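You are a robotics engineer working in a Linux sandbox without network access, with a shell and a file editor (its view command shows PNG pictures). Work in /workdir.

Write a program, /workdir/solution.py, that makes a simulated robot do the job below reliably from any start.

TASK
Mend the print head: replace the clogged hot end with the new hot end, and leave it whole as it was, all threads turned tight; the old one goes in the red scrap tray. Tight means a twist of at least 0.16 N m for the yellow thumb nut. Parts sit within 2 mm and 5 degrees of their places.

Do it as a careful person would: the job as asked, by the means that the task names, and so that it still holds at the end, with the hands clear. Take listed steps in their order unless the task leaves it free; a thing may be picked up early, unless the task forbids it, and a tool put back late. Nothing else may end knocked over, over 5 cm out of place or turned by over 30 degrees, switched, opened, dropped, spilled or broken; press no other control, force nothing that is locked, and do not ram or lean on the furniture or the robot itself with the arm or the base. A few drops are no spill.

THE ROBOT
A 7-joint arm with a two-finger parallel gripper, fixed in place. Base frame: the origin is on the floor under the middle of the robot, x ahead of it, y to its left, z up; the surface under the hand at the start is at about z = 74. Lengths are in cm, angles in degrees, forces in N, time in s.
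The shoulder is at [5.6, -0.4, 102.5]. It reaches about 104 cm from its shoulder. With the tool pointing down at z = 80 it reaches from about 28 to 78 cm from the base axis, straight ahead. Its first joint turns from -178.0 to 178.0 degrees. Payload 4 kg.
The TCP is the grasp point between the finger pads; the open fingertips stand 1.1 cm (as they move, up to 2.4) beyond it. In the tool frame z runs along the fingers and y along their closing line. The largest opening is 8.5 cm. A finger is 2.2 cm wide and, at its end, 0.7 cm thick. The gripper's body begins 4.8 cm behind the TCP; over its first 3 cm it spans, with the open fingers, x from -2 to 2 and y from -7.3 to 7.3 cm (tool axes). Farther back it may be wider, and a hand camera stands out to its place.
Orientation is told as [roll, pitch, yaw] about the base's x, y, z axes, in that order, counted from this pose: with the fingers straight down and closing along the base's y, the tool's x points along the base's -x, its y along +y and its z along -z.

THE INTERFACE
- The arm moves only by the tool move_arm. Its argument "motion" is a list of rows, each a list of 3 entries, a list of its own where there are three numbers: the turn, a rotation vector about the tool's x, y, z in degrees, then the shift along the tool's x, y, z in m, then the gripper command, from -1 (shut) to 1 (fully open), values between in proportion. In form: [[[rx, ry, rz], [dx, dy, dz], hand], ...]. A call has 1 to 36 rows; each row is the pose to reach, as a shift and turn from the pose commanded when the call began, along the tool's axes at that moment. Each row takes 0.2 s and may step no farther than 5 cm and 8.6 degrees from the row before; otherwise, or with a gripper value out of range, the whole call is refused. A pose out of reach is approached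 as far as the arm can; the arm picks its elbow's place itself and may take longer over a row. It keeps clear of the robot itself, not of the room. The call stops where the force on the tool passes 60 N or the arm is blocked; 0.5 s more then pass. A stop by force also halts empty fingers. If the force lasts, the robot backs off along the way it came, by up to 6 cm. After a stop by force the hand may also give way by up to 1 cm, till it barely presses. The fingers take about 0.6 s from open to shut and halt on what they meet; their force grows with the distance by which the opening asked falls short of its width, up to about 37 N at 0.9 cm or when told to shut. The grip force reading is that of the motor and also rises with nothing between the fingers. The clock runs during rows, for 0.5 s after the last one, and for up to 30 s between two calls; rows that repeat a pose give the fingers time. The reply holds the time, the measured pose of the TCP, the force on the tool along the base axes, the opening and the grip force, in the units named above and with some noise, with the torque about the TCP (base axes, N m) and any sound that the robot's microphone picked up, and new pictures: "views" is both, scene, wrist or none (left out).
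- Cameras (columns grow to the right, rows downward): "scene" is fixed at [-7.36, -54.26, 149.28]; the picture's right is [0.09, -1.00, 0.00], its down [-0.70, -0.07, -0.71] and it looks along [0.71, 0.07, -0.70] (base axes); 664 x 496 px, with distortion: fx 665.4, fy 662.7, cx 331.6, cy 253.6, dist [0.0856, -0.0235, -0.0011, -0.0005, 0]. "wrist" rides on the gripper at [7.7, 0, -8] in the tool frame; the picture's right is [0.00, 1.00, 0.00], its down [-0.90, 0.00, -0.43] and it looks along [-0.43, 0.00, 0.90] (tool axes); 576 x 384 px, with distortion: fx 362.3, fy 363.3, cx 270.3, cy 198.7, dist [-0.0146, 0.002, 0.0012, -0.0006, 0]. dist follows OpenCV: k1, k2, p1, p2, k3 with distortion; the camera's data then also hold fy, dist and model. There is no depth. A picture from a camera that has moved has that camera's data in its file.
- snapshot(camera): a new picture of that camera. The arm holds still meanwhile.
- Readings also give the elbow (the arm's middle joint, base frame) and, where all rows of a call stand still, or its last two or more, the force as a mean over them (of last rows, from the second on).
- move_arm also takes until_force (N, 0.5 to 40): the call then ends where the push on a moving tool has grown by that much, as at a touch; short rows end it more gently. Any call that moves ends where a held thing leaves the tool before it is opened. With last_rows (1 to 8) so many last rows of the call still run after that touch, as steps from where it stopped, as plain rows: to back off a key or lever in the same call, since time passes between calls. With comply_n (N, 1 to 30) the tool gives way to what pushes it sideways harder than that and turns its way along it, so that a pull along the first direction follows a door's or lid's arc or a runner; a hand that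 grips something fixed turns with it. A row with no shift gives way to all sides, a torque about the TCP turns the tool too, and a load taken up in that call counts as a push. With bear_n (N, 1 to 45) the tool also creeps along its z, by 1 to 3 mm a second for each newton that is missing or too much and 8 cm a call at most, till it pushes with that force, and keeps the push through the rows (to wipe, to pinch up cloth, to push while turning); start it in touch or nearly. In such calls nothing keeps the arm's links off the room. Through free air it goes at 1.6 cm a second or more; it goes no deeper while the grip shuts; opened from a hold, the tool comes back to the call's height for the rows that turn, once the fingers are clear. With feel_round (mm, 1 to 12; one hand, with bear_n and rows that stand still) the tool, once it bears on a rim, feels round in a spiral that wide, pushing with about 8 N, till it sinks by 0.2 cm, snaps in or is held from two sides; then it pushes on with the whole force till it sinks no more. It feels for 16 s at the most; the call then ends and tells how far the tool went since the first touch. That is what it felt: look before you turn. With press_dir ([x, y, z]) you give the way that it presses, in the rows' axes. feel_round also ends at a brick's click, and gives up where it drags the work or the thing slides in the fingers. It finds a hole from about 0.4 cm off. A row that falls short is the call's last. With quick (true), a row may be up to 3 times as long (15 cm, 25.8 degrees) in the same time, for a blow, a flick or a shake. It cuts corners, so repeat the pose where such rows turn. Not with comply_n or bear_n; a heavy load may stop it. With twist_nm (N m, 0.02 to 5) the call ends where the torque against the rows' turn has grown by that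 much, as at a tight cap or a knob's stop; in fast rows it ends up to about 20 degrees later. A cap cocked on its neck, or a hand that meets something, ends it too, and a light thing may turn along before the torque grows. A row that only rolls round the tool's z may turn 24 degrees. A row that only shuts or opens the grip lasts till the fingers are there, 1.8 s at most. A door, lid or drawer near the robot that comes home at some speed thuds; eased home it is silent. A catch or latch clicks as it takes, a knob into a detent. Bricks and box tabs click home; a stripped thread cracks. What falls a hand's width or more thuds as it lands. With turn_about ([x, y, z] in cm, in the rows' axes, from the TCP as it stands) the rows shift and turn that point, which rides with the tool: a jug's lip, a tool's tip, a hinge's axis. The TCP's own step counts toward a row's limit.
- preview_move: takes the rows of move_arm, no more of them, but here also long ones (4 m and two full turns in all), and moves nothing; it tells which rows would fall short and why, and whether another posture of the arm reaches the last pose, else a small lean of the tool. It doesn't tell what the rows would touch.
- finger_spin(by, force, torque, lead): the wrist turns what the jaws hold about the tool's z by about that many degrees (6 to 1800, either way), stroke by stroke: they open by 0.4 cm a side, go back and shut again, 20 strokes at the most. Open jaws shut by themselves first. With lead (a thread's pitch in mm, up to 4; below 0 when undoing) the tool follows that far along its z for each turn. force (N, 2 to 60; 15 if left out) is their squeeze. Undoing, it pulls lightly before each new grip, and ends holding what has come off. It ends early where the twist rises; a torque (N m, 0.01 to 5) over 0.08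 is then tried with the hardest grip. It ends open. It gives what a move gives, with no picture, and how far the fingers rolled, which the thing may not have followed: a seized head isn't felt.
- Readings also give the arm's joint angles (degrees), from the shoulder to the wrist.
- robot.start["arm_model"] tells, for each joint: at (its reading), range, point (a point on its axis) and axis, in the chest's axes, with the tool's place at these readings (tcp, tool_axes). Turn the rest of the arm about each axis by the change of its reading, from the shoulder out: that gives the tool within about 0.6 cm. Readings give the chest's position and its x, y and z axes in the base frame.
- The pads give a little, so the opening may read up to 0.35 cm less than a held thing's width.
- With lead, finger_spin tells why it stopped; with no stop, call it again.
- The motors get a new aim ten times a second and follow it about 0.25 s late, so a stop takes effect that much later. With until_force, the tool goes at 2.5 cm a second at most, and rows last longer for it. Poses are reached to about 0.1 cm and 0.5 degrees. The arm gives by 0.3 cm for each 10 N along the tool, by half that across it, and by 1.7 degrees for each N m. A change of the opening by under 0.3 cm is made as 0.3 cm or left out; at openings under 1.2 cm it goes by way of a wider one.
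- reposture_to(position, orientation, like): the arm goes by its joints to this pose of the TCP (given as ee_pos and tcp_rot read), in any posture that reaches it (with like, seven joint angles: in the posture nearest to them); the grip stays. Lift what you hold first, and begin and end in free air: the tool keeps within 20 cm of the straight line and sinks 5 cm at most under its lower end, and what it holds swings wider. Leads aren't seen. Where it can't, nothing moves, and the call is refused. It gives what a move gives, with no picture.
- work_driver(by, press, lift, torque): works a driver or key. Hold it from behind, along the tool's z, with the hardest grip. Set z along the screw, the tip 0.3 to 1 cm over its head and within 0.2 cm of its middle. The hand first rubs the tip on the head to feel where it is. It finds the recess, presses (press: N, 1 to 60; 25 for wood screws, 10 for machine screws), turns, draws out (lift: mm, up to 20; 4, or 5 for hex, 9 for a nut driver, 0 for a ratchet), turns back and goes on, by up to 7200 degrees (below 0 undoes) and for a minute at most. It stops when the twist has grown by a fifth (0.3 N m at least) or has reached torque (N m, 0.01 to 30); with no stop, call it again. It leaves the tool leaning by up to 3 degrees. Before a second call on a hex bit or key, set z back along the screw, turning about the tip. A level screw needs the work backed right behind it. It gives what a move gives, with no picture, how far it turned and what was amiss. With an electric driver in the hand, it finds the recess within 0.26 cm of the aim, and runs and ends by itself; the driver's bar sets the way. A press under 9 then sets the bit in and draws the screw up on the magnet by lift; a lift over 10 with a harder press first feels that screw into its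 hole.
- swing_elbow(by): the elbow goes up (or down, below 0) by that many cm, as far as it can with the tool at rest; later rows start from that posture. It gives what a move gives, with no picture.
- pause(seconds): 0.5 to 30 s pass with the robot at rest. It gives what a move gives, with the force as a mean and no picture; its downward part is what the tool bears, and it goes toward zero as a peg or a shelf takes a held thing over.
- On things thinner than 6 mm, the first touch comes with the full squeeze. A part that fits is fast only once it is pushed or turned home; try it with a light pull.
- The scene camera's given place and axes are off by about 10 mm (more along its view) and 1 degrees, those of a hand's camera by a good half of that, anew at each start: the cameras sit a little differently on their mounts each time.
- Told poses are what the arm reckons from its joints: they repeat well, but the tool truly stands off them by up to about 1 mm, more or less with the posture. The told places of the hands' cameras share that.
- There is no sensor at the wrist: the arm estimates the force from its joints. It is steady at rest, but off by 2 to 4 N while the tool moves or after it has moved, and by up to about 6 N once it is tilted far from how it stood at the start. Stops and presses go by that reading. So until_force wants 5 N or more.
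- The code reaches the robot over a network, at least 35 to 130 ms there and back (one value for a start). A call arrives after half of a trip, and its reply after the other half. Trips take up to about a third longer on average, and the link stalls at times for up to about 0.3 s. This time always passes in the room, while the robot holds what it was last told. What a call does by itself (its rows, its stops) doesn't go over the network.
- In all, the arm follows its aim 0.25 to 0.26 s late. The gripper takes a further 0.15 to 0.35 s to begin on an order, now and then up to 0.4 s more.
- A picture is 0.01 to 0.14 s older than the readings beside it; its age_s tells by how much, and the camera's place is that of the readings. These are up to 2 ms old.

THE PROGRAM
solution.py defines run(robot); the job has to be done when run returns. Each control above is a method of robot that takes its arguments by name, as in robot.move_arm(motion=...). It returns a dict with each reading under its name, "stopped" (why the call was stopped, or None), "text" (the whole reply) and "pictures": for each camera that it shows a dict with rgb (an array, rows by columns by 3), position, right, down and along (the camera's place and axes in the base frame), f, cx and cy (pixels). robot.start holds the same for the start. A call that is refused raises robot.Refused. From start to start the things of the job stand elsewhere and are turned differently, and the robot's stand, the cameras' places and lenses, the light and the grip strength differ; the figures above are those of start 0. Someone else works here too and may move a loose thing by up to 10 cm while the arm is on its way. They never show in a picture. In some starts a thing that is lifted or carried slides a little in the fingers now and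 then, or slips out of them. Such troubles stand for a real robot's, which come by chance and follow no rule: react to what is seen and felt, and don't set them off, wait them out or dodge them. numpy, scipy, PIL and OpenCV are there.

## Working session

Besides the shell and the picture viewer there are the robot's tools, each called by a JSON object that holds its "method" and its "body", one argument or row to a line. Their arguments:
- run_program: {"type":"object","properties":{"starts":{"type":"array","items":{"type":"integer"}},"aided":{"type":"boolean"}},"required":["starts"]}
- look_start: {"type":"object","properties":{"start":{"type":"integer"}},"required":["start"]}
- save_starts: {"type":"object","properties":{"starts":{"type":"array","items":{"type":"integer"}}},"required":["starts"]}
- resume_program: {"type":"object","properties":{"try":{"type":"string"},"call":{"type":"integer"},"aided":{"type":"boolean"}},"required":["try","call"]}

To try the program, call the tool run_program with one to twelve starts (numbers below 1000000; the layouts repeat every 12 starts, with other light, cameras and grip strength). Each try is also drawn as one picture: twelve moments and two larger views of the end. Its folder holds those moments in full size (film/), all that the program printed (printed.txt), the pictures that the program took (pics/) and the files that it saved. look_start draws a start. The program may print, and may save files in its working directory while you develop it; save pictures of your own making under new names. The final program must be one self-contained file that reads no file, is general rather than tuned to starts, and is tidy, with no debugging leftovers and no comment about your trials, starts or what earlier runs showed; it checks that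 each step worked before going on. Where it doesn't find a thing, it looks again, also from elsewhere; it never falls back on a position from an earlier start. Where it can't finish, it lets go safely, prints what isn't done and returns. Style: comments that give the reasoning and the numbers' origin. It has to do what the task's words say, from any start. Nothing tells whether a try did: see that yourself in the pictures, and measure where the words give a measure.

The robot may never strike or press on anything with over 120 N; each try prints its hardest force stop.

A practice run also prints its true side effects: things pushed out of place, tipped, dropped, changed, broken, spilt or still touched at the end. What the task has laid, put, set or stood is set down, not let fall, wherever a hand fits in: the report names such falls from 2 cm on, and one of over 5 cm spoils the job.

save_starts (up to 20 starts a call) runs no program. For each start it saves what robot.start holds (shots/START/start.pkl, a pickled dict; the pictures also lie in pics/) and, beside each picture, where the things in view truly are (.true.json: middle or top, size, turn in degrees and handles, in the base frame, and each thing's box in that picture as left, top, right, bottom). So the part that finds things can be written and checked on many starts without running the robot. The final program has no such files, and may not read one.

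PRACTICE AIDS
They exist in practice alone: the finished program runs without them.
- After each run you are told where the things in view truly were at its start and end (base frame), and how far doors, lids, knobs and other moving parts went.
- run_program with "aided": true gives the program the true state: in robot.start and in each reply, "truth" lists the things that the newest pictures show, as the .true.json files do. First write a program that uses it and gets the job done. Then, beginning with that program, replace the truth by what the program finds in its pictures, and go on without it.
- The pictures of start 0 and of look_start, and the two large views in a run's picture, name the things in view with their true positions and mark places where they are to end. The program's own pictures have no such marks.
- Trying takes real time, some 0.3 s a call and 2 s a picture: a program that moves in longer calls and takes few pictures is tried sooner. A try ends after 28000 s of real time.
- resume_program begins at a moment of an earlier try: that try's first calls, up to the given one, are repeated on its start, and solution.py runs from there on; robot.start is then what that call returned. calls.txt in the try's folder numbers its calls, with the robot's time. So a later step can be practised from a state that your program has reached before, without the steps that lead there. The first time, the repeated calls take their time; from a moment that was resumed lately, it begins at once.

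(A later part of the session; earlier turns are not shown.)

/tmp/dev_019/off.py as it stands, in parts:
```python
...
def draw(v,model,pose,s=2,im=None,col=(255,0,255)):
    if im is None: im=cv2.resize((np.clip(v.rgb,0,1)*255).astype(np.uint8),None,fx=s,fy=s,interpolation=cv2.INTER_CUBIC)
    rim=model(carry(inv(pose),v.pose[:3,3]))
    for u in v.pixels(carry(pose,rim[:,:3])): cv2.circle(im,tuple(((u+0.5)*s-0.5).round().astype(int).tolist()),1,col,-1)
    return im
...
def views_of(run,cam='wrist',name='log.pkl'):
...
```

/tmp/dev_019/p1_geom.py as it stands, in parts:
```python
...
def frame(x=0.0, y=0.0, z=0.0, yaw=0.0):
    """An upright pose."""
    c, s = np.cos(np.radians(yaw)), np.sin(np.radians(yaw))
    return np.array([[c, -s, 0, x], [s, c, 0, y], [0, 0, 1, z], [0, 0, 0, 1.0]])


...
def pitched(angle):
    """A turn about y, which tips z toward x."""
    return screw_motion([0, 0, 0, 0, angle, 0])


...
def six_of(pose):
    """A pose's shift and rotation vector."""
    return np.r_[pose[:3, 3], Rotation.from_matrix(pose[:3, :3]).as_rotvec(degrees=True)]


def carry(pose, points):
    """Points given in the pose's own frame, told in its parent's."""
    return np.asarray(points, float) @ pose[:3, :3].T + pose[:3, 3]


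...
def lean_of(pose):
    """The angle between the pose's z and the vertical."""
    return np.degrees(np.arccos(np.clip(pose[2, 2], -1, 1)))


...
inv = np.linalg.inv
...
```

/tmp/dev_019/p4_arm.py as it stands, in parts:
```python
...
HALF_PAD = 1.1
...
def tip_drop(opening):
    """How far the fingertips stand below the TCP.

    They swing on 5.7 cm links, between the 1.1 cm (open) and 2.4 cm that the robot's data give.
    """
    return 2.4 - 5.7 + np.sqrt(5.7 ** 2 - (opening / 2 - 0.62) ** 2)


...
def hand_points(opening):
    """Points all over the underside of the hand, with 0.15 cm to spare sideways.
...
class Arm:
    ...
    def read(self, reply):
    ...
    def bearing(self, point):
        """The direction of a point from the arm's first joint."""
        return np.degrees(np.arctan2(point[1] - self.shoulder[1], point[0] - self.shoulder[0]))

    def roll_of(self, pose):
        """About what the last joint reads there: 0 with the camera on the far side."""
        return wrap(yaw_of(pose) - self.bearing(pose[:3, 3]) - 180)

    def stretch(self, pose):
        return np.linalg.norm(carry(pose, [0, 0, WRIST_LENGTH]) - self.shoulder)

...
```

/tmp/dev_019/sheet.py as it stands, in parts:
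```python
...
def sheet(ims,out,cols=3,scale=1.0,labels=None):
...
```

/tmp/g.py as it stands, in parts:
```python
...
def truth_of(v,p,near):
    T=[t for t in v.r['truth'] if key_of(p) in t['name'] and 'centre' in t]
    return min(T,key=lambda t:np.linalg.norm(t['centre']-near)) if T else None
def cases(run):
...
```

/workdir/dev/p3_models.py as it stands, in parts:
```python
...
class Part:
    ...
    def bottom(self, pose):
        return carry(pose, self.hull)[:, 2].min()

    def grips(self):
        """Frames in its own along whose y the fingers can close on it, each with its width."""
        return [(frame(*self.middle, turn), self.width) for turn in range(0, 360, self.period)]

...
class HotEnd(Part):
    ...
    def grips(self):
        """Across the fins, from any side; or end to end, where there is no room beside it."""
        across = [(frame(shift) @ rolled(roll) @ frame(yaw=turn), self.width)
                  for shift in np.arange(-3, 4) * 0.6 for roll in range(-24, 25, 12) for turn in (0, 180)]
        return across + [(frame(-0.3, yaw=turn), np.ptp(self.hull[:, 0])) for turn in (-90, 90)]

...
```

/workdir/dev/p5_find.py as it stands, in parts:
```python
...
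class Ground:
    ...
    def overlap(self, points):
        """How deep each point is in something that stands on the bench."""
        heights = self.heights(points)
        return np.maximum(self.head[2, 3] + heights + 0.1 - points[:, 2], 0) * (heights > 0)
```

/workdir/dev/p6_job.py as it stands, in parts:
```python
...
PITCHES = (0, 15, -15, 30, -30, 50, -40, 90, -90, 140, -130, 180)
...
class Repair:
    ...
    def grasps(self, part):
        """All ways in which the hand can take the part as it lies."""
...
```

```bash
cd /workdir; sed -n 1,330p dev/p6*.py
```

```text
# --------------------------------------------------------------------------------------
# The job.
# --------------------------------------------------------------------------------------

TRAVEL = 13.5  # the TCP's height over the bench at which anything held clears the nuts by 1 cm
ROOM = 1.3  # how much wider than a part the fingers open
# Where to look for a lost part, in the head's frame; each picture covers some 50 x 30 cm.
LOOKOUTS = ((0, -16), (-16, 0), (0, 16), (-24, 28), (2, 36), (-30, 0), (-24, -28), (2, -36))
# Turns of the hand about its closing line, counted from the part's face. With 50, -40, 140
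# and -130 a part is taken with one of LEANS and laid down with the other, a quarter turn on.
PITCHES = (0, 15, -15, 30, -30, 50, -40, 90, -90, 140, -130, 180)
NUDGES = ((0, 0), (0, 0), (0.07, 0), (-0.07, 0), (0, 0.07), (0, -0.07), (0.13, 0), (-0.13, 0), (0, 0.13), (0, -0.13))
STROKE = 270.0  # a turn of the wrist that keeps its joint well off both limits
STROKE_LEAD = PITCH * STROKE / 360
THREAD_START = 0.5  # how high over the grille a nut rests on its stud before it is turned

Grasp = namedtuple("Grasp", "hand width opening")


class Repair:
    def __init__(self, robot):
        self.robot = robot
        self.arm = Arm(robot)
        self.head = None
        self.cards = []  # the latest sightings of the instruction card
        self.part = None  # the one that is being dealt with
        self.held = None  # its pose in the hand's frame, while it is in the fingers
        self.nuts = [Nut(f"{name} thumb nut", *stud) for name, stud in zip(("near", "far"), STUDS)]
        self.layers = [  # the marks are the fan's label and the shroud's triangle
            Layer("fan grille", "teal", grille_edges, foot=6.1, height=0.8, tips=0.17, mark=None),
            Layer("cooling fan", "black", fan_edges, foot=5.1, height=1.0, tips=0.2, mark=(0, 0, 1.0)),
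            Layer("fan shroud", "orange", shroud_edges, foot=2.0, height=3.1, tips=1.5, mark=(-1.88, 0, 3.1))]
        self.old = HotEnd("clogged hot end", "burnt", old_hot_end_edges)
        self.new = HotEnd("new hot end", "blue", hot_end_edges)
        self.new.mounted = False
        self.parts = self.nuts + self.layers + [self.old, self.new]

    @property
    def bench(self):
        return self.head[2, 3]

    # ---- getting one's bearings ----

    def lookout(self, point, height=27.0):
        """A hand pose from which the camera looks nearly straight down on a point of the bench.

        The 20 degree lean undoes most of the camera's slant and keeps the hand back from the card.
        """
        pose = frame(*point[:2], point[2] + height, self.arm.bearing(point) + 180) @ frame(x=5)
        return self.arm.within_reach(self.arm.leaned(pose, 20))

    def find_head(self):
        """Takes a hint from the scene camera and makes sure of it from above."""
        arm = self.arm
        arm.grip(FULL_OPENING)
        high = max(arm.pose[2, 3], USUAL_BENCH + 32)  # the card's top is 27 cm over the bench
        hints = glimpse_heads(View(self.robot.start["pictures"]["scene"]))[:1]
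        sweep = [carry(frame(*arm.shoulder, turn), [58, 0, 0]) for turn in (0, -35, -70, 35)]
        for attempt in range(8):
            if not hints:
                if not sweep:
                    break
                hints = [sweep.pop(0)]
            point = np.r_[hints.pop(0)[:2], USUAL_BENCH]
            arm.unwind(self.lookout(point, high - USUAL_BENCH))
            view = arm.look()
            head = spot_head(view, arm.bearing(point))
            if head is not None:
                self.head = upright(head)
                return
            if attempt % 2 == 0:  # the arm has moved, so the scene camera may now see more
                hints = (glimpse_heads(arm.look_from_afar()) + glimpse_heads(view))[:1]
        raise Trouble("the print head wasn't found")

    def calibrate(self):
        """Finds the camera's true place on the hand, and with it the head's, to about 0.02 cm.

        Turns about the head fix the camera's offset from the tool's axis; shifts fix its twist.
        """
        arm = self.arm
        stations = [(-7, 0, 22, 180), (-1, 5, 16, 180), (-1, -5, 16, 180), (0, 0, 12.5, 180),
                    (0, 0, 12.5, 80), (0, 0, 12.5, 280)]
        told_mount, sightings = arm.mount, []
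        for x, y, z, yaw in stations:
            arm.glide(arm.within_reach(self.head @ frame(x, y, z, yaw)))
            view = arm.look()
            seen = spot_head(view, yaw_of(self.head))
            if seen is None:
                continue
            seen, _ = fit_pose([view], whole_head_edges, seen, [1, 1, 1, 5, 5, 5], reaches=(2, 2))
            sightings.append((view.hand, inv(seen) @ view.pose))
            arm.mount, self.head, gap = solve_mount(sightings, told_mount, self.head)
        if len(sightings) < 5 or gap > 0.12:
            raise Trouble("the hand's camera couldn't be calibrated on the head")

    def feel_height(self):
        """Touches a nut's top with shut fingers: pictures can't tell the camera's height on the hand."""
        arm = self.arm
        top = self.head @ frame(*STUDS[0], GRILLE_TOP + NUT_HEIGHT + tip_drop(0), 180)
        arm.glide(frame(z=2.5) @ top)
        arm.grip(0)
        level = self.lower_until_touch(frame(z=-2.5) @ top)
        if level is None:
            raise Trouble("the head isn't at the height at which it was seen")
        error = frame(z=level - top[2, 3])
        self.head = error @ self.head
        arm.mount = error @ arm.mount
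        arm.rise(level + 2)

    def lower_until_touch(self, limit, stride=0.2):
        """Lowers the hand until something bears it; returns the TCP's height there, or None.

        The force reading can trip on the arm's own friction, so a touch only counts where
        the hand then fails to follow another 0.25 cm (about 5 N).
        """
        arm = self.arm
        for _ in range(8):
            arrived = arm.move(limit, stride, until_force=8)
            before = arm.pose[2, 3]
            if arrived and before - limit[2, 3] < 0.15:
                return None
            arm.move(frame(z=before - 0.25 - arm.aim[2, 3]) @ arm.aim, 0.13)
            if arm.pose[2, 3] - arm.aim[2, 3] > 0.13:
                level = arm.pose[2, 3]
                arm.move(frame(z=level - arm.aim[2, 3]) @ arm.aim)
                return level
        return None

    def get_bearings(self):
        self.find_head()
        self.calibrate()
        self.feel_height()
        for part in self.parts:
            part.pose = self.head @ part.seat

    # ---- moving and handling ----

    def check_grip(self):
        if self.held is not None and not self.arm.holds():
            raise Slipped

    @contextmanager
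    def may_slip(self, part):
        """Breaks off what is being done if the part slips, and keeps the place to seek it at."""
        self.part = part
        try:
            yield
        except Slipped:
            note('SLIPPED', part.name, carry(inv(self.head), self.arm.pose[:3, 3]))
            if self.held is not None:
                part.pose = self.arm.pose @ self.held
            self.held, part.mounted = None, False

    def go(self, goal):
        """Travels to goal over the top of everything but the card."""
        start = self.arm.aim.copy()
        arrived = self.arm.travel(goal, self.bench + TRAVEL, 4.0 if self.held is None else 2.5)
        self.check_grip()
        if not arrived:
            self.arm.travel(start, self.bench + TRAVEL, 2.5)
            raise Trouble("the arm is stopped on its way")

    def straighten(self):
        """Brings the elbow back up, as in the calibration; long turns of the wrist let it stray."""
        if abs(self.arm.reply["joint angles"][2]) > 20:
            self.go(self.head @ frame(-12, 0, TRAVEL + 3, 180))
            self.arm.unwind(self.arm.aim)

    def survey(self, point, height=27.0):
        place = np.clip(carry(inv(self.head), np.r_[point[:2], self.bench])[:2], *np.multiply(WORK_AREA, 0.92))
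        self.go(self.lookout(carry(self.head, [*place, 0]), height))
        if self.held is None:
            self.arm.grip(FULL_OPENING)  # out of the picture
        view = self.arm.look()
        card = spot_card(view, self.head)
        if card is not None:
            self.cards = self.cards[-5:] + [card]
        return view

    def ground(self, views, spared=()):
        blocks = FIXTURE + [carry(part.seat, part.hull) for part in self.parts if part.mounted]
        return Ground(self.head, blocks, self.cards, views, spared)

    def free_spot(self, part, held):
        """A pose on bare bench in front of the head in which a part so held can be laid down.

        Face up, it is turned as on the head if the wrist allows. Otherwise its face looks
        sideways, for the hand can lean that way to take it again.
        """
        tip, lean = laying(held)
        ways = [self.head @ frame(yaw=yaw) for yaw in ((90, -90) if tip else (180, 90, -90))]
        ways.sort(key=lambda way: abs(yaw_of(inv(self.head) @ way @ pitched(lean) @ held)) * (tip == 0))
        body = carry(pitched(lean) @ held, part.hull)
        offset = frame(*-np.r_[(body.min(0) + body.max(0))[:2] / 2, body[:, 2].min()])
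        half = np.ptp(body, axis=0) / 2 + [14 if tip or abs(lean) > 20 else 3.2, 3.2, 0]  # the hand's room
        room = np.array([(x, y, 0) for x in np.linspace(-1, 1, 25) for y in np.linspace(-1, 1, 25)]) * half
        places = sorted(itertools.product(range(-12, -31, -1), range(-30, 31, 2)),
                        key=lambda place: level_distance(place, (-10, 0)))
        views = []
        for side in (0, 16, -16):
            views.append(self.survey(carry(self.head, [-20, side, 0])))
            ground = self.ground(views)
            for way, place in itertools.product(ways, places):
                site = frame(*carry(self.head, [*place, 0]), yaw_of(way))
                hand = site @ offset @ pitched(lean)
                # A scratch may darken a sample or two.
                if self.arm.can_take(hand) and np.count_nonzero(ground.heights(carry(site, room))) < 3:
                    note('spot', part.name, place, tip, lean, yaw_of(inv(self.head) @ hand @ held))
                    return hand @ held
        raise Trouble(f"there is no room to lay the {part.name} down")

    def close_round(self, part, grasp):
        """Lowers the open fingers round the part and closes them; False where that didn't work.

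        The plastic layers get about 22 N (0.45 cm under their width), the rest the hardest grip.
        """
        arm, (hand, width, opening) = self.arm, grasp
        over = self.over(part, grasp)
        arm.settle(over)
        level = self.lower_until_touch(hand, 0.4)
        note('down', level, six_of(inv(hand) @ arm.pose))
        if level is None:
            arm.settle(hand)
        if level is None or level - hand[2, 3] < 0.25:
            if abs(arm.grip(width - 0.45 if isinstance(part, Layer) else 0) - width) < 0.4:
                self.held = part.squared(inv(arm.pose) @ part.pose)
                return True
            note('width', arm.width, width)
            arm.grip(opening)
        arm.move(over, 1.0)
        return False

    @staticmethod
    def over(part, grasp):
        """Where the fingertips stand clear over the part and over anything flat beside it."""
        top = carry(part.pose, part.hull)[:, 2].max()
        return kept_above(lifted(grasp.hand, 2.3), grasp.width, top + 0.5)

    def let_go(self):
        self.held = None
        self.arm.grip(min(self.arm.width + ROOM, FULL_OPENING))

    def set_down(self, part, spot):
        """Lowers the part until it is borne, and lets go; False if something lies in the way."""
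        arm = self.arm
        hand = kept_above(arm.within_reach(spot @ inv(self.held), self.held[:3, 3]), arm.width, part.bottom(spot))
        self.go(frame(z=3.5) @ hand)
        level = self.lower_until_touch(frame(z=-1.0) @ hand, 0.3)
        self.check_grip()
        note('set down', part.name, None if level is None else level - hand[2, 3])
        if level is not None and level - hand[2, 3] > 0.7:
            return False
        self.let_go()
        part.pose = spot
        arm.move(lifted(arm.aim, 4), 2.0)
        return True

    def put_aside(self, part):
        for _ in range(3):
            if self.set_down(part, part.spot):
                return
            part.spot = self.free_spot(part, self.held)
        raise Trouble(f"the {part.name} can't be laid down")

    def on_head(self, part):
        """Looks how far the part sits off its place on the head; None if it isn't there."""
        seat = self.head @ part.seat
        yaws = range(-21, 24, 3) if isinstance(part, Nut) else [0]
        guesses = [seat @ frame(z=z, yaw=yaw) for z in (0, 0.15, 0.3, 0.45, 0.6) for yaw in yaws]
        for side in (180, 120):
            self.go(self.head @ frame(*part.seat[:2, 3], TRAVEL, side))
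            view = self.arm.look()
            guess, _ = search_pose(view, part.model, guesses, 0.04, 0.04)
            guess[:2, 3] = seat[:2, 3]
            pose, share = fit_pose([view], part.model, guess, part.seat_doubt, reaches=(4, 3, 2))
            note('on head', part.name, share, six_of(inv(seat) @ pose))
            if share > 0.62:
                part.pose = pose
                return six_of(inv(seat) @ pose)
        return None

    # ---- picking loose parts up ----

    def hints(self, view, part, point):
        """The patches that may be the part, those next to point first."""
        twins = [carry(other.pose, other.patch) for other in self.nuts if other is not part]
        return sorted(glimpse_part(view, part, self.head, twins), key=lambda p: level_distance(p.middle, point))

    def examine(self, part, point):
        """Looks closely at what was glimpsed at point: the pictures, its pose and if it lies flat."""
        views = [self.survey(point)]
        patches = self.hints(views[0], part, point)
        if not patches:
            return views, None, False
        aside = frame(*patches[0].middle, self.arm.bearing(patches[0].middle))
        height = 21.0 if level_distance(patches[0].middle, self.head[:2, 3]) < PLATE_HALF else 14.0
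        views += [self.survey(carry(aside, [x, y, 0]), height) for x, y in ((-6, 0), (0, -6), (0, 5))]
        return views, *spot_part(views, part, patches[0], self.bench)

    def locate(self, part):
        """Finds a loose part anew; returns the pictures of it and whether it lies flat and face up."""
        last = part.pose[:3, 3]
        self.straighten()
        for _ in range(2):
            tried = []
            for place in [last] + [carry(self.head, [x, y, 0]) for x, y in LOOKOUTS]:
                for patch in self.hints(self.survey(place), part, last)[:3]:
                    if any(level_distance(patch.middle, point) < 2 for point in tried):
                        continue
                    tried.append(patch.middle)
                    views, pose, flat = self.examine(part, patch.middle)
                    if pose is not None:
                        note('located', part.name, flat, six_of(inv(self.head) @ pose), lean_of(pose))
                        part.pose = pose
                        return views, flat
        raise Trouble(f"the {part.name} wasn't found")

    def grasps(self, part):
        """All ways in which the hand can take the part as it lies."""
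        spare = part.tips - part.hull[:, 2].min()  # by this much the fingertips stop short of its far side
        for (grip, width), pitch in itertools.product(part.grips(), PITCHES):
            centred = grip @ frame(yaw=180) @ pitched(pitch)
            depth = min(-part.bottom(inv(centred)) - spare, HALF_PAD)
            hand = part.pose @ centred @ frame(z=tip_drop(width) - depth)
            if lean_of(hand) < LEANS[1]:
                hand = kept_above(hand, width, max(part.bottom(part.pose), self.bench) + spare)
                if self.arm.can_take(hand):
                    yield from (Grasp(hand, width, width + room) for room in (ROOM, 0.7))
```

```bash
cd /workdir; sed -n 331,640p dev/p6*.py; cat dev/hooks.py dev/t_drop.py dev/t_all.py; cat /tmp/g.py /tmp/g1.py
```

```text
    def choose_grasp(self, part, views, failed):
        """The grasp with the least cost, counted in times that the part has to be taken anew."""
        ground = self.ground(views, [carry(part.pose, part.hull)])
        points = {}
        rated = []
        for grasp in self.grasps(part):
            hand, width, opening = grasp
            overlap = ground.overlap(carry(hand, points.setdefault(opening, hand_points(opening))))
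            if overlap.max() > 2.0:  # it would strike before it has begun to feel its way
                continue
            held = part.squared(inv(hand) @ part.pose)
            cost = 0 if part.sits_well(held) else 1 + abs(laying(held)[0]) / 90
            cost += lean_of(hand) / 60 + abs(self.arm.roll_of(hand)) / 400 + np.linalg.norm(held[:2, 3]) / 8
            cost += (width + ROOM - opening) / 2 + (width > part.width) + max(overlap.sum() - 3, 0) / 3
            for other in failed:  # the fingers had better come down somewhere else
                gaps = np.linalg.norm(fingertips(hand, opening)[:, None] - fingertips(other.hand, other.opening), axis=2)
                cost += 4 * max(1 - gaps.min(1).mean() / 1.5, 0)
            rated.append((cost, grasp))
        if not rated:
            raise Trouble(f"the hand has no room to take the {part.name}")
        note('grasp', part.name, *[(round(c, 2), np.round(six_of(part.hold @ part.squared(inv(g.hand) @ part.pose)), 1), g.opening, round(lean_of(g.hand)), round(self.arm.roll_of(g.hand))) for c, g in sorted(rated, key=lambda r: r[0])[:1]], len(rated))
        return min(rated, key=lambda item: item[0])[1]

    def pick(self, part, grasp, flat):
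        """Takes the part from where it was found; False where the fingers didn't get round it."""
        arm = self.arm
        arm.grip(grasp.opening)
        self.go(lifted(self.over(part, grasp), 2.2))
        if flat:
            seen, share = fit_pose([arm.look()], part.model, part.pose, [0.2, 0.2, 0, 0, 0, 2])
            note('last look', share, six_of(inv(part.pose) @ seen))
            if share < 0.5:  # it has been moved meanwhile
                return False
            grasp, part.pose = grasp._replace(hand=seen @ inv(part.pose) @ grasp.hand), seen
        if not self.close_round(part, grasp):
            return False
        arm.move(lifted(arm.aim, 3), 1.0)
        return True

    def fetch(self, part, keep=True):
        """Gets a loose part into the fingers as it has to sit, or (not keep) only flat on the bench.

        One that can't be taken so is laid on a free spot first, the nearer to face up each time.
        """
        failed = []
        for _ in range(10):
            views, flat = self.locate(part)
            if flat and not keep:
                return
            grasp = self.choose_grasp(part, views, failed)
            held = part.squared(inv(grasp.hand) @ part.pose)
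            direct = flat and part.sits_well(held) and lean_of(grasp.hand) < 2
            spot = None if direct else self.free_spot(part, held)
            if not self.pick(part, grasp, flat):
                failed.append(grasp)
                continue
            part.spot = part.pose if direct else spot
            if direct:
                return
            self.put_aside(part)
        raise Trouble(f"the {part.name} can't be taken up properly")

    # ---- taking the head apart ----

    def nut_grasp(self, nut, roll):
        """The hand's pose on a nut on its stud, over two lobes a side, with the wrist near roll."""
        pose = nut.pose @ nut.hold
        return pose @ frame(yaw=45 * round((roll - self.arm.roll_of(pose)) / 45))

    def comes_along(self):
        """Pulls with about 6 N and tells whether the held part follows."""
        arm = self.arm
        start, before = arm.aim.copy(), arm.pose[2, 3]
        arm.move(frame(z=0.28) @ start)
        note('pull', arm.pose[2, 3] - before, arm.force)
        if arm.pose[2, 3] - before > 0.17:
            return True
        arm.move(start)
        return False

    def take_stroke(self, nut, grasp, turn):
        """Lets the nut go, takes it again at grasp and turns it by one stroke (1 undoes, -1 tightens)."""
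        arm = self.arm
        self.let_go()
        arm.roll(-turn * STROKE)
        arm.glide(grasp)
        arm.grip(nut.width - 0.45)
        self.held = inv(nut.hold)
        self.check_grip()
        arm.roll(turn * STROKE, turn * STROKE_LEAD)

    def unscrew(self, nut):
        """Turns the held nut until a pull brings it along; its thread is some nine strokes long."""
        grasp = self.arm.aim.copy()
        self.arm.roll(STROKE, STROKE_LEAD)
        for stroke in range(1, 15):
            if self.comes_along():
                return
            self.take_stroke(nut, frame(z=stroke * STROKE_LEAD) @ grasp, 1)
        raise Trouble(f"the {nut.name} doesn't come off")

    def lift_off(self, part):
        """Takes hold of a part on the head and draws it clear; False if the fingers didn't get it."""
        arm = self.arm
        self.straighten()
        if self.on_head(part) is None and not part.mounted:
            return False
        seat = self.head @ part.seat
        height = part.pose[2, 3] - seat[2, 3]
        yaw = yaw_of(inv(seat) @ part.pose) if isinstance(part, Nut) else 0
        part.pose = seat @ frame(z=height if height > 0.15 else 0, yaw=yaw)  # the studs fix the rest
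        hand = self.nut_grasp(part, -STROKE / 2) if isinstance(part, Nut) else part.pose @ part.hold
        grasp = Grasp(hand, part.width, part.width + ROOM)
        arm.grip(grasp.opening)
        self.go(self.over(part, grasp))
        if not self.close_round(part, grasp):
            return False
        if isinstance(part, Nut):
            self.unscrew(part)
        part.mounted = False
        arm.move(frame(z=1.5) @ arm.aim, 0.4)
        arm.move(frame(z=max(self.bench + STUD_TOP - 0.5 - seat[2, 3], 0)) @ arm.aim, 0.8)
        self.check_grip()
        return True

    def take_off(self, part):
        """Gets a part off the head and flat onto the bench."""
        for _ in range(4):
            with self.may_slip(part):
                part.spot = self.free_spot(part, inv(part.hold))
                if self.lift_off(part):
                    self.put_aside(part)
                elif not part.mounted:  # it has slipped and lies somewhere
                    self.fetch(part, keep=False)
                if not part.mounted:
                    return
        raise Trouble(f"the {part.name} can't be taken off")

    def find_tray(self):
        for x, y in ((2, 24), (-8, 32), (2, -24)) + LOOKOUTS:
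            view = self.survey(carry(self.head, [x, y, 0]))
            tray = spot_tray(view, self.bench)
            if tray is not None:
                return tray @ frame(yaw=180 * round(yaw_of(inv(tray) @ self.head) / 180)), view
        raise Trouble("the scrap tray wasn't found")

    def scrap_old(self):
        """Lays the clogged hot end in the tray, and ends once it is seen there."""
        part = self.old
        for _ in range(6):
            with self.may_slip(part):
                tray, view = self.find_tray()
                if self.held is None:
                    if not part.mounted and steel_in_tray(view, tray):
                        return
                    if not self.lift_off(part) and not part.mounted:
                        self.fetch(part)
                if self.held is not None:
                    self.set_down(part, tray @ frame(-0.5, 0, TRAY_FLOOR + FIN_RADIUS))
        raise Trouble("the clogged hot end can't be got into the tray")

    # ---- putting the head together ----

    def measure_hold(self, part):
        """Sees how the part sits in the fingers, and tells whether it can be put in so."""
        view = self.arm.look()
        self.check_grip()
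        pose, share = fit_pose([view], part.model, view.hand @ self.held, part.hold_doubt)
        note('hold', part.name, share, six_of(inv(view.hand @ self.held) @ pose), six_of(part.hold @ inv(view.hand) @ pose))
        if share > 0.5:
            self.held = part.squared(inv(view.hand) @ pose)
        return share > 0.5 and part.sits_well(self.held)

    def lower_in(self, part, seat, mouth):
        """Lowers the held part to a seat that it enters mouth cm higher up; False if it won't go.

        Groove and holes leave 0.06 cm of play, so after a miss it tries that far to each side.
        """
        arm = self.arm
        self.go(frame(z=mouth + 0.9) @ seat @ inv(self.held))
        for x, y in NUDGES:
            if not self.measure_hold(part):
                return False
            hand = seat @ frame(x, y) @ inv(self.held)
            arm.settle(frame(z=mouth + 0.35) @ hand, 0.03)
            level = self.lower_until_touch(frame(z=-0.6) @ hand)
            self.check_grip()
            note('in', part.name, None if level is None else level - hand[2, 3], six_of(inv(hand) @ arm.pose), arm.force)
            if level is not None and abs(level - hand[2, 3]) < 0.13:
                return True
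            arm.move(frame(z=mouth + 0.9) @ hand, 1.0)
        return False

    def start_thread(self, nut, top):
        """Sets the held nut on its stud and gives it one stroke; True if a pull shows it has caught."""
        arm = self.arm
        for _ in range(3):
            if not self.lower_in(nut, top, 0.25):
                return False
            arm.move(frame(z=-0.12) @ arm.aim)  # about 3 N
            arm.roll_about(self.held, -STROKE, -STROKE_LEAD)
            arm.move(frame(z=0.12) @ arm.aim)
            if not self.comes_along():
                return True
            arm.move(frame(z=1.5) @ arm.aim, 0.5)
            arm.roll(STROKE)
        return False

    def screw_on(self, nut):
        """Screws the held nut onto its stud; tells whether it came tight."""
        arm = self.arm
        seat = self.head @ nut.seat
        top = seat @ frame(z=THREAD_START, yaw=STROKE / 2 - arm.roll_of(seat @ nut.hold))
        if not self.start_thread(nut, top):
            return False
        for stroke in range(1, 7):  # it meets the grille in the eighth, which is left to finger_spin
            self.take_stroke(nut, frame(z=-stroke * STROKE_LEAD) @ top @ nut.hold, -1)
        self.let_go()
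        nut.pose = seat @ frame(yaw=yaw_of(inv(seat) @ top))
        arm.roll(STROKE / 2)
        for torque in (0.3, 0.3, 0.24, 0.2):  # well over the 0.16 N m asked; less if the fingers slip first
            arm.glide(self.nut_grasp(nut, 0))
            if arm.spin_tight(torque):
                return True
        return False

    def put_in(self, part):
        """Gets a loose part onto the head, and ends once it is seen in its place."""
        for _ in range(6):
            loose = isinstance(part, Nut)
            with self.may_slip(part):
                self.fetch(part)
                mouth = 1.2 if isinstance(part, HotEnd) else STUD_TOP - part.seat[2, 3]
                if isinstance(part, Nut):
                    loose = not self.screw_on(part)
                elif self.lower_in(part, self.head @ part.seat, mouth):
                    self.let_go()
                if self.held is not None:
                    self.put_aside(part)
                    continue
            error = self.on_head(part)
            if error is None:
                continue
            part.mounted = True
            turned = np.linalg.norm(error[3:]) > 3 and not isinstance(part, Nut)
            if not loose and not turned and np.linalg.norm(error[:3]) < 0.15:  # 0.2 cm and 5 degrees are allowed
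                return
            self.take_off(part)
        raise Trouble(f"the {part.name} won't go into its place")

    def check_all(self):
        """A last look at the tray and at the whole head, which leaves the hand clear above it."""
        self.scrap_old()
        for height in (22.0, 27.0):
            seen = spot_head(self.survey(self.head[:3, 3], height), yaw_of(self.head))
            note('whole', None if seen is None else six_of(inv(self.head) @ seen))
            if seen is not None:
                return
        raise Trouble("the head doesn't look as it did")

    def steps(self):
        return ([("find the print head", self.get_bearings)]
                + [(f"take off the {part.name}", partial(self.take_off, part)) for part in self.nuts + self.layers]
                + [("lay the clogged hot end in the scrap tray", self.scrap_old)]
                + [(f"put on the {part.name}", partial(self.put_in, part))
                   for part in [self.new] + self.layers[::-1] + self.nuts]
                + [("check the result", self.check_all)])

    def give_up(self):
        """Lays down what is held (a nut on its thread is only let go) and draws the hand clear."""
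        with suppress(Trouble, Slipped, self.robot.Refused):
            if self.held is not None and self.comes_along():
                self.part.spot = self.free_spot(self.part, self.held)
                self.put_aside(self.part)
        with suppress(Slipped, self.robot.Refused):
            self.let_go()
            self.arm.rise(USUAL_BENCH + 25)


def run(robot):
    job = Repair(robot)
    steps = job.steps()
    for done, (_, step) in enumerate(steps):
        try:
            step()
        except (Trouble, Slipped, robot.Refused) as trouble:
            job.give_up()
            print(f"Stopped: {trouble}. Not done: {'; '.join(name for name, _ in steps[done:])}.")
            return
    print("The new hot end is in, the head is whole with both nuts tight, and the old one lies in the tray.")


# ---- dev hooks ----
import pickle, time, base64, copy, sys, traceback
LOG = []; CHECK = {}; SPY = []
np.set_printoptions(suppress=True, linewidth=250, precision=3)
def note(*a):
    if a[0] is None: return
    with open('notes.txt', 'a') as f: print(f'[{SPY[0].n if SPY else 0}]', *[np.round(x, 3) if isinstance(x, (float, np.floating, np.ndarray)) else x for x in a], file=f)
class Spy:
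    def __init__(s, robot, n=0): s._r = robot; s.start = robot.start; s.Refused = robot.Refused; s.n = n; LOG.append(('start', {}, robot.start)); SPY.append(s)
    def __getattr__(s, name):
        f = getattr(s._r, name)
        def call(**kw):
            r = f(**kw); s.n += 1
            fr = sys._getframe(1); st = []
            while fr and fr.f_code.co_name != 'run': st.append(fr.f_code.co_name); fr = fr.f_back
            LOG.append((f'{s.n} ' + '/'.join(st[::-1]) + ':' + name, kw, r))
            t = r.get('text') or ''
            if r.get('stopped') and 'until_force' not in kw: note('STOP', st[::-1][-3:], r['stopped'][:150])
            for l in t.split('\n'):
                if l.startswith(('sound', 'heard')): note('SOUND', l)
            return r
        return call
def dump(job, name='log.pkl'):
    pickle.dump(dict(log=LOG, mount=job.arm.mount, head=job.head), open(name, 'wb'))
def parts_of(job): return job.nuts + job.layers + [job.old, job.new]
def checkpoint(job, tag):
    a = job.arm
    CHECK[tag] = dict(n=SPY[0].n, head=job.head, cards=job.cards, held=job.held, poses=[p.pose for p in parts_of(job)], spots=[p.spot for p in parts_of(job)], mounted=[p.mounted for p in parts_of(job)],
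                      arm={k: v for k, v in a.__dict__.items() if k not in ('robot', 'reply')})
    CHECK[tag] = copy.deepcopy(CHECK[tag])
    pickle.dump(CHECK, open('check.pkl', 'wb')); note('CHECKPOINT', tag, 't', a.reply['t'])
def restore(robot):
    c = pickle.loads(base64.b64decode(STATE))
    robot = Spy(robot, c['n'])
    init = Arm.__init__; Arm.__init__ = lambda s, r: None
    job = Repair(robot); Arm.__init__ = init
    job.arm.__dict__.update(c['arm']); job.arm.robot = robot; job.arm.read(robot.start)
    job.head, job.cards, job.held = c['head'], c['cards'], c['held']
    for p, q in zip(parts_of(job), c['poses']): p.pose = q
    for p, q in zip(parts_of(job), c.get('spots', [])): p.spot = q
    for p, q in zip(parts_of(job), c['mounted']): p.mounted = q
    return job
def truth(job, name):
    job.arm.look()
    return [(t['centre'], t['yaw'], t['tilt']) for t in job.arm.reply.get('truth') or [] if name in t['name'] and 'centre' in t]
def run(robot):
    robot = Spy(robot); job = Repair(robot); arm = job.arm
    rng = np.random.default_rng(int(abs(robot.start['ee_pos'][0] * 100 + robot.start['pictures']['wrist']['f'] * 1000)) + SEED)
    due = [False]; move = Arm.move
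    def dropping(s, goal, stride=4.0, **kw):
        if due[0] and job.held is not None and level_distance(goal[:3, 3], s.aim[:3, 3]) > 5:
            due[0] = False
            outbound = level_distance(s.aim[:3, 3], job.head[:3, 3]) < 5
            share = rng.uniform(0, 1) if rng.random() < 0.5 else (rng.uniform(0, .35) if outbound else rng.uniform(.6, 1))
            def at(f):
                p = s0 @ screw_motion(six_of(inv(s0) @ goal) * [0, 0, 0, f, f, f]); p[:3, 3] = s0[:3, 3] + (goal - s0)[:3, 3] * f; return p
            s0 = s.aim.copy(); move(s, at(share), stride)
            was = s.opening; s.opening = min(s.width + 1.5, 8.5)
            move(s, at(share + 2.5 / level_distance(goal[:3, 3], s0[:3, 3])), 0.9); s.grip(was)
            note('INJECTED', job.part.name)
            raise Slipped
        return move(s, goal, stride, **kw)
    Arm.move = dropping
    try:
        for n, (name, step) in enumerate(job.steps()):
            due[0] = 0 < n < 13
            step(); note(name); checkpoint(job, f's{n}')
        print('done')
    except Exception as e:
        print(name, repr(e)); note('FAILED', traceback.format_exc())
        arm.look(); arm.look_from_afar()
        if job.head is not None:
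            job.give_up(); job.survey(carry(job.head, [-8, 0, 0]))
    finally: dump(job)
SEED = 0
def run(robot):
    robot = Spy(robot); job = Repair(robot); arm = job.arm
    try:
        for n, (name, step) in enumerate(job.steps()):
            step(); note(name); checkpoint(job, f's{n}')
        print('done')
    except Exception as e:
        traceback.print_exc(file=sys.stdout); note('FAILED', repr(e))
        arm.look(); arm.look_from_afar()
        if job.head is not None:
            job.give_up(); job.survey(carry(job.head, [-8, 0, 0]))
    finally: dump(job)
exec(open('/workdir/dev/off.py').read())
import re
msgs=[]
def note(*a):
    if a[0]!='lean': msgs.append(' '.join(str(np.round(x,2)) if isinstance(x,(float,np.floating,np.ndarray,list)) else str(x) for x in a if x is not None))
def job_of(d,V):
    class R: start=d['log'][0][2]
    job=Repair(R); job.head=d['head']
    for p in job.parts: p.pose=job.head@p.seat; p.mounted=False
    for v in V[:40]:
        c=spot_card(v,job.head) if 'survey' in v.tag else None
        if c: job.cards=job.cards[-5:]+[c]
    return job
def key_of(p): return {'new':'new hot','clo':'clogged'}.get(p.name[:3],p.name.split()[-1] if 'cool' not in p.name else 'cooling')
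def truth_of(v,p,near):
    T=[t for t in v.r['truth'] if key_of(p) in t['name'] and 'centre' in t]
    return min(T,key=lambda t:np.linalg.norm(t['centre']-near)) if T else None
def cases(run):
    V,d=views_of(run); job=job_of(d,V)
    for l in open(f'/workdir/runs/{run}/notes.txt'):
        if ' located ' not in l: continue
        n=int(l[1:l.index(']')]); i=[i for i,v in enumerate(V) if v.tag.startswith(f'{n} ')][0]; j=i
        while 'examine' in V[j-1].tag and V[j].pose[2,3]<job.bench+33: j-=1
        part=[p for p in job.parts if p.name in l][0]
        old=job.head@screw_motion(np.array(l[l.rindex('[')+1:l.rindex(']')].split(),float))
        yield job,V,n,V[j:i+1],part,old,'True' in l
exec(open('/tmp/g.py').read())
from multiprocessing import Pool
def one(s):
    out=[]
    for job,V,n,views,part,old,was in cases(f'020_start{s}'):
        part.pose=old; c=carry(old,part.patch); t=truth_of(views[-1],part,c)
        P=sorted(glimpse_part(views[0],part,job.head,np.zeros((1,3))),key=lambda p:level_distance(p.middle,c))
        if not P: out.append(f'{s} {n} {part.name} NO HINT'); continue
        msgs.clear(); pose,flat=spot_part(views,part,P[0],job.bench)
        if pose is None: out.append(f'{s} {n} {part.name} NONE {msgs}'); continue
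        m=carry(pose,part.middle if not isinstance(part,HotEnd) else [-.3,0,0]); e=np.linalg.norm(m-t['centre']); lean=lean_of(pose)
        bad= e>0.35 or (abs(lean-t['tilt'])>10 and not isinstance(part,HotEnd) and not ('grille' in part.name and abs(180-lean-t['tilt'])<10)) or ('shroud' in part.name and flat and abs(wrap(yaw_of(pose)-t['yaw']-90))>10)
        if bad: out.append(f"{s} {n} {part.name} flat={flat} e={e:.2f} lean={lean:.0f} true={t['tilt']} z={t['centre'][2]-74:.1f} "+'|'.join(x for x in msgs if x.startswith(('hull','flat')))[-70:])
        else: out.append('.' if flat else 'o')
    return out
with Pool(5) as p: R=sum(p.map(one,[0,1,2,3,5,7,8,10,11,12]),[])
print(''.join(x for x in R if len(x)==1)); print('\n'.join(x[:170] for x in R if len(x)>1))
```

```bash
cd /workdir; cat dev/off.py dev/show.py dev/n.sh dev/track.py dev/calls.py dev/sub.py; python3 - <<'E'
s=open('/tmp/g1.py').read()
s=s.replace("t=truth_of(views[-1],part,c)","t=next((x for x in (truth_of(v,part,c) for v in views[::-1]) if x is not None),None)\n        if t is None: out.append(f'{s} {n} {part.name} NO TRUTH'); continue").replace('Pool(5)','Pool(2)')
open('/tmp/g1.py','w').write(s)
E
time python3 /tmp/g1.py
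```

```text
import sys; sys.path.insert(0,'/workdir/dev')
from sheet import *
import os
np.set_printoptions(suppress=True,linewidth=200,precision=3)
exec(''.join(open('/workdir/dev/'+f).read() for f in sorted(os.listdir('/workdir/dev')) if f[0]=='p' and f[1].isdigit()))
def draw(v,model,pose,s=2,im=None,col=(255,0,255)):
    if im is None: im=cv2.resize((np.clip(v.rgb,0,1)*255).astype(np.uint8),None,fx=s,fy=s,interpolation=cv2.INTER_CUBIC)
    rim=model(carry(inv(pose),v.pose[:3,3]))
    for u in v.pixels(carry(pose,rim[:,:3])): cv2.circle(im,tuple(((u+0.5)*s-0.5).round().astype(int).tolist()),1,col,-1)
    return im
def around(im,v,pose,s,half=300,p=(0,0,0)):
    u=v.pixels(carry(pose,np.array([p],float)))[0]*s
    return cv2.getRectSubPix(im,(2*half,2*half),(float(round(u[0]))+.5,float(round(u[1]))+.5))
def sfm(views,poses,mk,g,doubt,solids=lambda p:(),reaches=(6,4,2,2),gp=3.0):
    """fit geometry g and per-view poses"""
    g=np.array(g,float); n=len(g); poses=list(poses); doubt=np.array(doubt,float)
    for reach in reaches:
        M=[]
        for v,p in zip(views,poses):
            eye=carry(inv(p),v.pose[:3,3]); rim=mk(g)(eye)
            tagged=lambda e,rim=rim: np.c_[rim,np.arange(len(rim))]
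            m=match_edges(v,tagged,p,reach,v.hidden|v.mask_of(solids(p)))
            J=[]
            for k in range(n):
                g2=g.copy(); g2[k]+=1e-5; r2=mk(g2)(eye)
                d=(r2[:,:3]-rim[:,:3])/1e-5 if len(r2)==len(rim) else 0*rim[:,:3]; d[abs(d)>50]=0
                J.append(d[m[0][:,13].astype(int)])
            M.append((m,np.array(J)))
        def f(x):
            out=[]
            for i,(v,p,(m,J)) in enumerate(zip(views,poses,M)):
                rim=m[0].copy(); rim[:,:3]+=np.tensordot(x[:n],J,1)
                out.append(softened(misses(v,(rim,)+m[1:],p@screw_motion(x[n+6*i:n+6*i+6]*doubt)),reach/4))
            return np.concatenate(out+[x[:n]*gp,x[n:]*0.3])
        r=least_squares(f,np.zeros(n+6*len(views)),method='lm',max_nfev=3000); x=r.x
        g=g+x[:n]; poses=[p@screw_motion(x[n+6*i:n+6*i+6]*doubt) for i,p in enumerate(poses)]
    print('g',g,'med',np.median(abs(r.fun)),'n',len(r.fun))
    return g,poses
def hand_of(r):
    T=np.eye(4); T[:3,:3]=Rotation.from_euler('xyz',r['tcp_rot'],degrees=True).as_matrix(); T[:3,3]=r['ee_pos']; return T
def views_of(run,cam='wrist',name='log.pkl'):
    d=pickle.load(open(f'/workdir/runs/{run}/{name}','rb')); out=[]
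    for n,(tag,kw,r) in enumerate(d['log']):
        p=(r.get('pictures') or {}).get(cam)
        if p is None: continue
        if cam=='wrist':
            h=hand_of(r); v=View(p,h@d['mount']); v.hand=h; v.hidden=v.mask_of([carry(h,b) for b in finger_boxes(r['gripper_width'])])
        else: v=View(p)
        v.tag=tag; v.n=n; v.r=r; out.append(v)
    return out,d
def u8(v): return (np.clip(v.rgb,0,1)*255).astype(np.uint8)
def note(*a): print('   ',*[np.round(x,2) if isinstance(x,(float,np.floating,np.ndarray)) else x for x in a])
# show.py RUN [filter] [last n] [cols] [scale]: contact sheet of wrist pictures
exec(open('/workdir/dev/off.py').read())
a=sys.argv[1:]+[None]*5
V,d=views_of(a[0]); V=[v for v in V if (a[1] or '') in v.tag]
if a[2]: V=eval('V['+a[2]+']')
sheet([u8(v) for v in V],'/tmp/a.png',int(a[3] or 3),float(a[4] or 1),[v.tag.replace('/look/send:move_arm','')[:50] for v in V])
#!/bin/bash
# n.sh RUN [tail n] [regex]: compact notes
grep -E "${3:-.}" /workdir/runs/$1/notes.txt | grep -vE "\] (pull|lean |CHECKPOINT|tray|spin)|^  |^Trace" | tail -${2:-20} | sed 's/array//g; s/np.float64//g; s/  */ /g; s/\(\.[0-9][0-9]\)[0-9]/\1/g' | cut -c1-${4:-140}
# track.py RUN [name]: true moves of the things, in the head frame
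exec(open('/workdir/dev/off.py').read())
d=pickle.load(open(f'/workdir/runs/{sys.argv[1]}/log.pkl','rb')); last={}
for tag,kw,r in d['log']:
    cnt={}
    if not r.get('pictures'): continue
    for t in r.get('truth') or []:
        if 'centre' not in t or (len(sys.argv)>2 and sys.argv[2] not in t['name']): continue
        p=carry(inv(d['head']),t['centre']); key=t['name']
        seen=last.setdefault(key,[])
        if not any(np.linalg.norm(p-q)<0.35 for q in seen[-3:]):
            seen.append(p); print(tag.split()[0],tag.split('/')[-3:-1],key,np.round(p,1),'yaw',round(wrap(t['yaw']+90-yaw_of(d['head']))),'tilt',t['tilt'])
exec(open('/workdir/dev/off.py').read())
d=pickle.load(open(f'/workdir/runs/{sys.argv[1]}/log.pkl','rb')); a,b=int(sys.argv[2]),int(sys.argv[3])
for tag,kw,r in d['log'][1:]:
    if a<=int(tag.split()[0])<=b and 'ee_pos' in r:
        s=six_of(inv(d['head'])@hand_of(r)@frame(yaw=180))
        print(tag.replace('/send:move_arm','')[:48].ljust(48),r['t'],np.round(s[:3],2),np.round(s[3:],1),'F',r['wrist_force'],'Tz',r['torque'][2],'w',r['gripper_width'],r['finger_force'],(r['stopped'] or '')[:70])
def sub(f,a,b):
    s=open('/workdir/dev/'+f).read(); assert s.count(a)==1,(f,a,s.count(a)); open('/workdir/dev/'+f,'w').write(s.replace(a,b))
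oo....oooooooo.oo..o..ooo.oooo.....o..oo.........oo..o.oo.ooo.oo.o..o...........oo...o...oo.....oo
0 412 fan shroud NO TRUTH
0 444 fan shroud NO TRUTH
0 483 fan shroud NO TRUTH
0 526 clogged hot end NO TRUTH
0 564 clogged hot end NO TRUTH
0 595 new hot end NO TRUTH
0 633 new hot end NO TRUTH
0 697 new hot end NO TRUTH
0 731 fan shroud NO TRUTH
0 756 fan shroud NO TRUTH
0 909 fan shroud NO TRUTH
0 938 fan shroud NO TRUTH
0 1083 fan shroud NO TRUTH
1 365 fan grille NO TRUTH
1 402 cooling fan NO TRUTH
1 437 fan shroud NO TRUTH
1 470 fan shroud NO TRUTH
1 508 clogged hot end NO TRUTH
1 541 new hot end NO TRUTH
2 218 far thumb nut NO TRUTH
3 286 fan grille NO TRUTH
3 325 cooling fan NO TRUTH
3 408 clogged hot end flat=False e=0.78 lean=21 true=15 z=1.1 flat clogged hot end 0.49 0.07 -0.1
3 481 new hot end flat=False e=0.43 lean=27 true=19 z=1.4 flat new hot end 0.68 -0.24 -0.3
5 323 fan grille NO TRUTH
5 364 cooling fan flat=False e=0.52 lean=0 true=9 z=1.0 an 0.76 0.51 0.9|hull cooling fan [0.74 1.05 1.62] [28.47 28.7  28.81]
5 435 cooling fan NO TRUTH
7 262 far thumb nut flat=False e=0.47 lean=160 true=180 z=0.7 .84 -0.37 -0.1|hull far thumb nut [0.41 0.62 0.92] [10.55 11.85 14.34]
7 407 cooling fan NO TRUTH
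10 218 far thumb nut flat=False e=0.29 lean=104 true=90 z=2.3  0.33 0.47 1.9|hull far thumb nut [0.54 0.7  1.3 ] [25.88 25.88 25.88]
11 378 cooling fan flat=False e=0.45 lean=147 true=160 z=1.3 an 0.31 0.43 1.0|hull cooling fan [0.58 0.88 1.48] [25.33 29.53 41.75]
12 216 far thumb nut flat=False e=0.65 lean=23 true=0 z=7.6 0.15 -0.03 7.4|hull far thumb nut [0.48 0.7  1.1 ] [29.72 30.   30.03]
12 328 cooling fan flat=False e=0.49 lean=0 true=8 z=1.0 an 0.86 0.41 0.8|hull cooling fan [0.79 1.37 2.1 ] [37.26 37.26 55.15]
12 354 cooling fan flat=False e=0.49 lean=0 true=8 z=1.0 an 0.82 0.41 0.8|hull cooling fan [0.8  1.48 2.67] [43.53 43.56 62.06]
real	0m54.013s
user	1m32.240s
sys	0m4.707s
```

```bash
cd /workdir; cat > /tmp/x.py <<'E'
exec(open('/tmp/g.py').read())
V,d=views_of('020_start0')
for v in V:
    n=v.tag.split()[0]
    if n in('412','1083','526'):
        print(v.tag); print([ (t['name'],list(t.keys())) for t in v.r['truth']])
print([(v.tag.split()[0],len(v.r.get('truth') or [])) for v in V])
E
python3 /tmp/x.py | cut -c1-1500
```

```text
412 take_off/fetch/locate/examine/survey/look/send:move_arm
[]
526 scrap_old/fetch/locate/examine/survey/look/send:move_arm
[]
1083 put_in/fetch/locate/examine/survey/look/send:move_arm
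[]
[('start', 8), ('2', 10), ('4', 11), ('6', 11), ('8', 11), ('10', 11), ('12', 11), ('15', 11), ('25', 9), ('27', 11), ('112', 9), ('116', 11), ('118', 11), ('121', 11), ('123', 9), ('125', 9), ('127', 9), ('130', 9), ('154', 10), ('156', 10), ('158', 10), ('160', 11), ('163', 9), ('190', 9), ('192', 9), ('194', 10), ('196', 10), ('199', 9), ('201', 11), ('276', 9), ('280', 11), ('282', 11), ('285', 11), ('287', 10), ('289', 11), ('291', 11), ('294', 9), ('296', 11), ('315', 9), ('317', 11), ('319', 11), ('322', 11), ('324', 10), ('326', 11), ('328', 11), ('331', 9), ('333', 11), ('360', 9), ('362', 11), ('364', 11), ('367', 9), ('369', 9), ('371', 9), ('373', 11), ('376', 9), ('378', 11), ('399', 0), ('401', 0), ('403', 0), ('406', 0), ('408', 0), ('410', 0), ('412', 0), ('415', 0), ('438', 0), ('440', 0), ('442', 0), ('444', 0), ('447', 0), ('477', 0), ('479', 0), ('481', 0), ('483', 0), ('486', 0), ('488', 0), ('513', 0), ('515', 0), ('517', 0), ('520', 0), ('522', 0), ('524', 0), ('526', 0), ('529', 0), ('533', 0), ('558', 0), ('560', 0), ('562', 0), ('564', 0), ('568', 0), ('587', 0), ('589', 0), ('591', 0), ('593', 0), ('595', 0), ('598', 0), ('602', 0), ('621', 0), ('623', 0), ('627', 0), ('629', 0), ('631', 0), ('633', 0), ('637', 0), ('646', 0), ('656', 0), ('660', 0), ('662', 0), ('691', 0), ('693', 0), ('695', 0), ('697', 0), ('701', 0), ('712', 0), ('720', 0), ('725', 0), ('727', 0), ('729', 0), ('731', 0), ('734', 0), ('738', 0), ('750', 0), ('752', 0), ('754', 0)
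```

```bash
cd /workdir; cat > /tmp/x.py <<'E'
exec(open('/tmp/g.py').read())
C=list(cases('020_start5')); job,V,n,views,part,old,was=C[-1]
print(n,part.name,six_of(inv(job.head)@old), [ (np.round(six_of(inv(job.head)@c[0]),1),round(c[1],1),round(c[2],1)) for c in job.cards])
part.pose=old
for p in job.parts: p.mounted = p is job.new
G=list(job.grasps(part)); print(len(G))
ground=job.ground(views,[carry(part.pose,part.hull)])
for g in G:
    P=carry(g.hand,hand_points(g.opening)); o=ground.overlap(P)
    print(np.round(six_of(inv(job.head)@g.hand),1),g.opening,round(lean_of(g.hand)),o.max().round(2),o.sum().round(1),np.round(carry(inv(job.head),P[o.argmax()]),1))
ims=[draw(v,part.model,old,1) for v in views]
sheet(ims,'/tmp/a.png',3,1,[v.tag[:10] for v in views])
E
python3 /tmp/x.py | cut -c1-600
```

```text
586 fan shroud [ -6.489  -8.218   3.531 -39.879  82.074 -21.808] []
0
```

View /tmp/a.png

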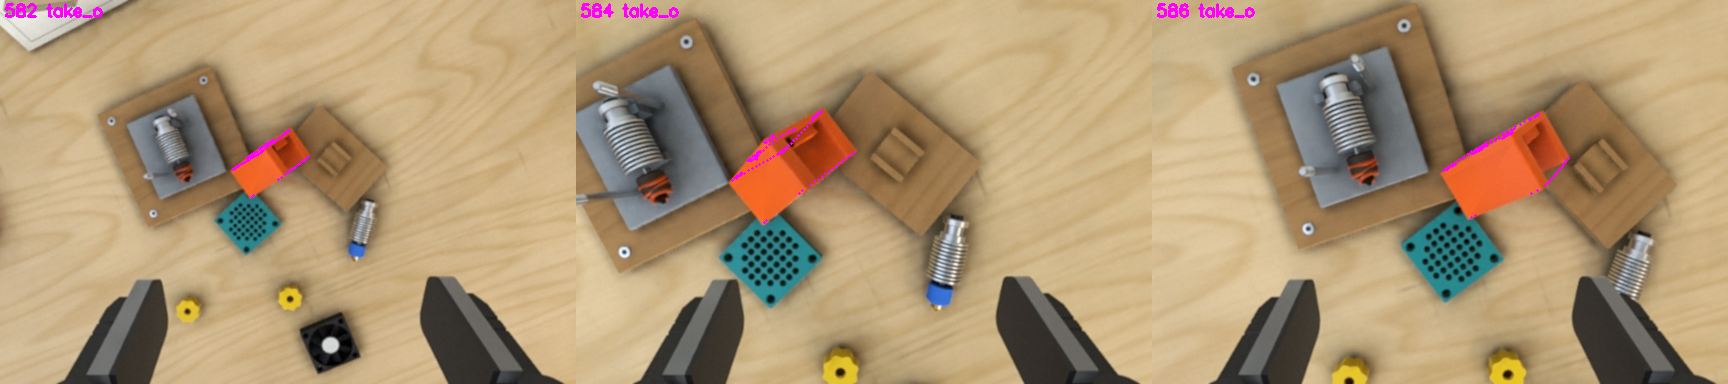

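```bash
cd /workdir; cat > /tmp/x.py <<'E'
exec(open('/tmp/g.py').read())
C=list(cases('020_start5')); job,V,n,views,part,old,was=C[-1]
part.pose=old; arm=job.arm
print(old.round(2),arm.shoulder)
spare = part.tips - part.hull[:, 2].min()
for (grip, width), pitch in itertools.product(part.grips(), PITCHES):
    centred = grip @ frame(yaw=180) @ pitched(pitch)
    depth = min(-part.bottom(inv(centred)) - spare, HALF_PAD)
    hand = part.pose @ centred @ frame(z=tip_drop(width) - depth)
    if lean_of(hand)<51: print(pitch,round(lean_of(hand)),arm.stretch(hand).round(1),arm.roll_of(hand).round(),np.degrees(np.arcsin(np.clip(-hand[2, :2], -1, 1))).round(),(hand[:3, 2] @ frame(yaw=arm.bearing(hand[:3, 3]))[:3, 0]).round(2))
E
python3 /tmp/x.py | cut -c1-600
```

```text
[[  0.13  -0.16   0.98  62.5 ]
 [ -0.63   0.75   0.21 -23.21]
 [ -0.77  -0.64  -0.01  77.51]
 [  0.     0.     0.     1.  ]] [  5.99  -0.02 102.48]
90 40 54.1 33.0 [ -1. -40.] -0.34
90 50 78.9 34.0 [-1. 50.] 0.43
-90 40 54.1 -147.0 [ 1. 40.] -0.34
-90 50 78.9 -146.0 [  1. -50.] 0.43
```

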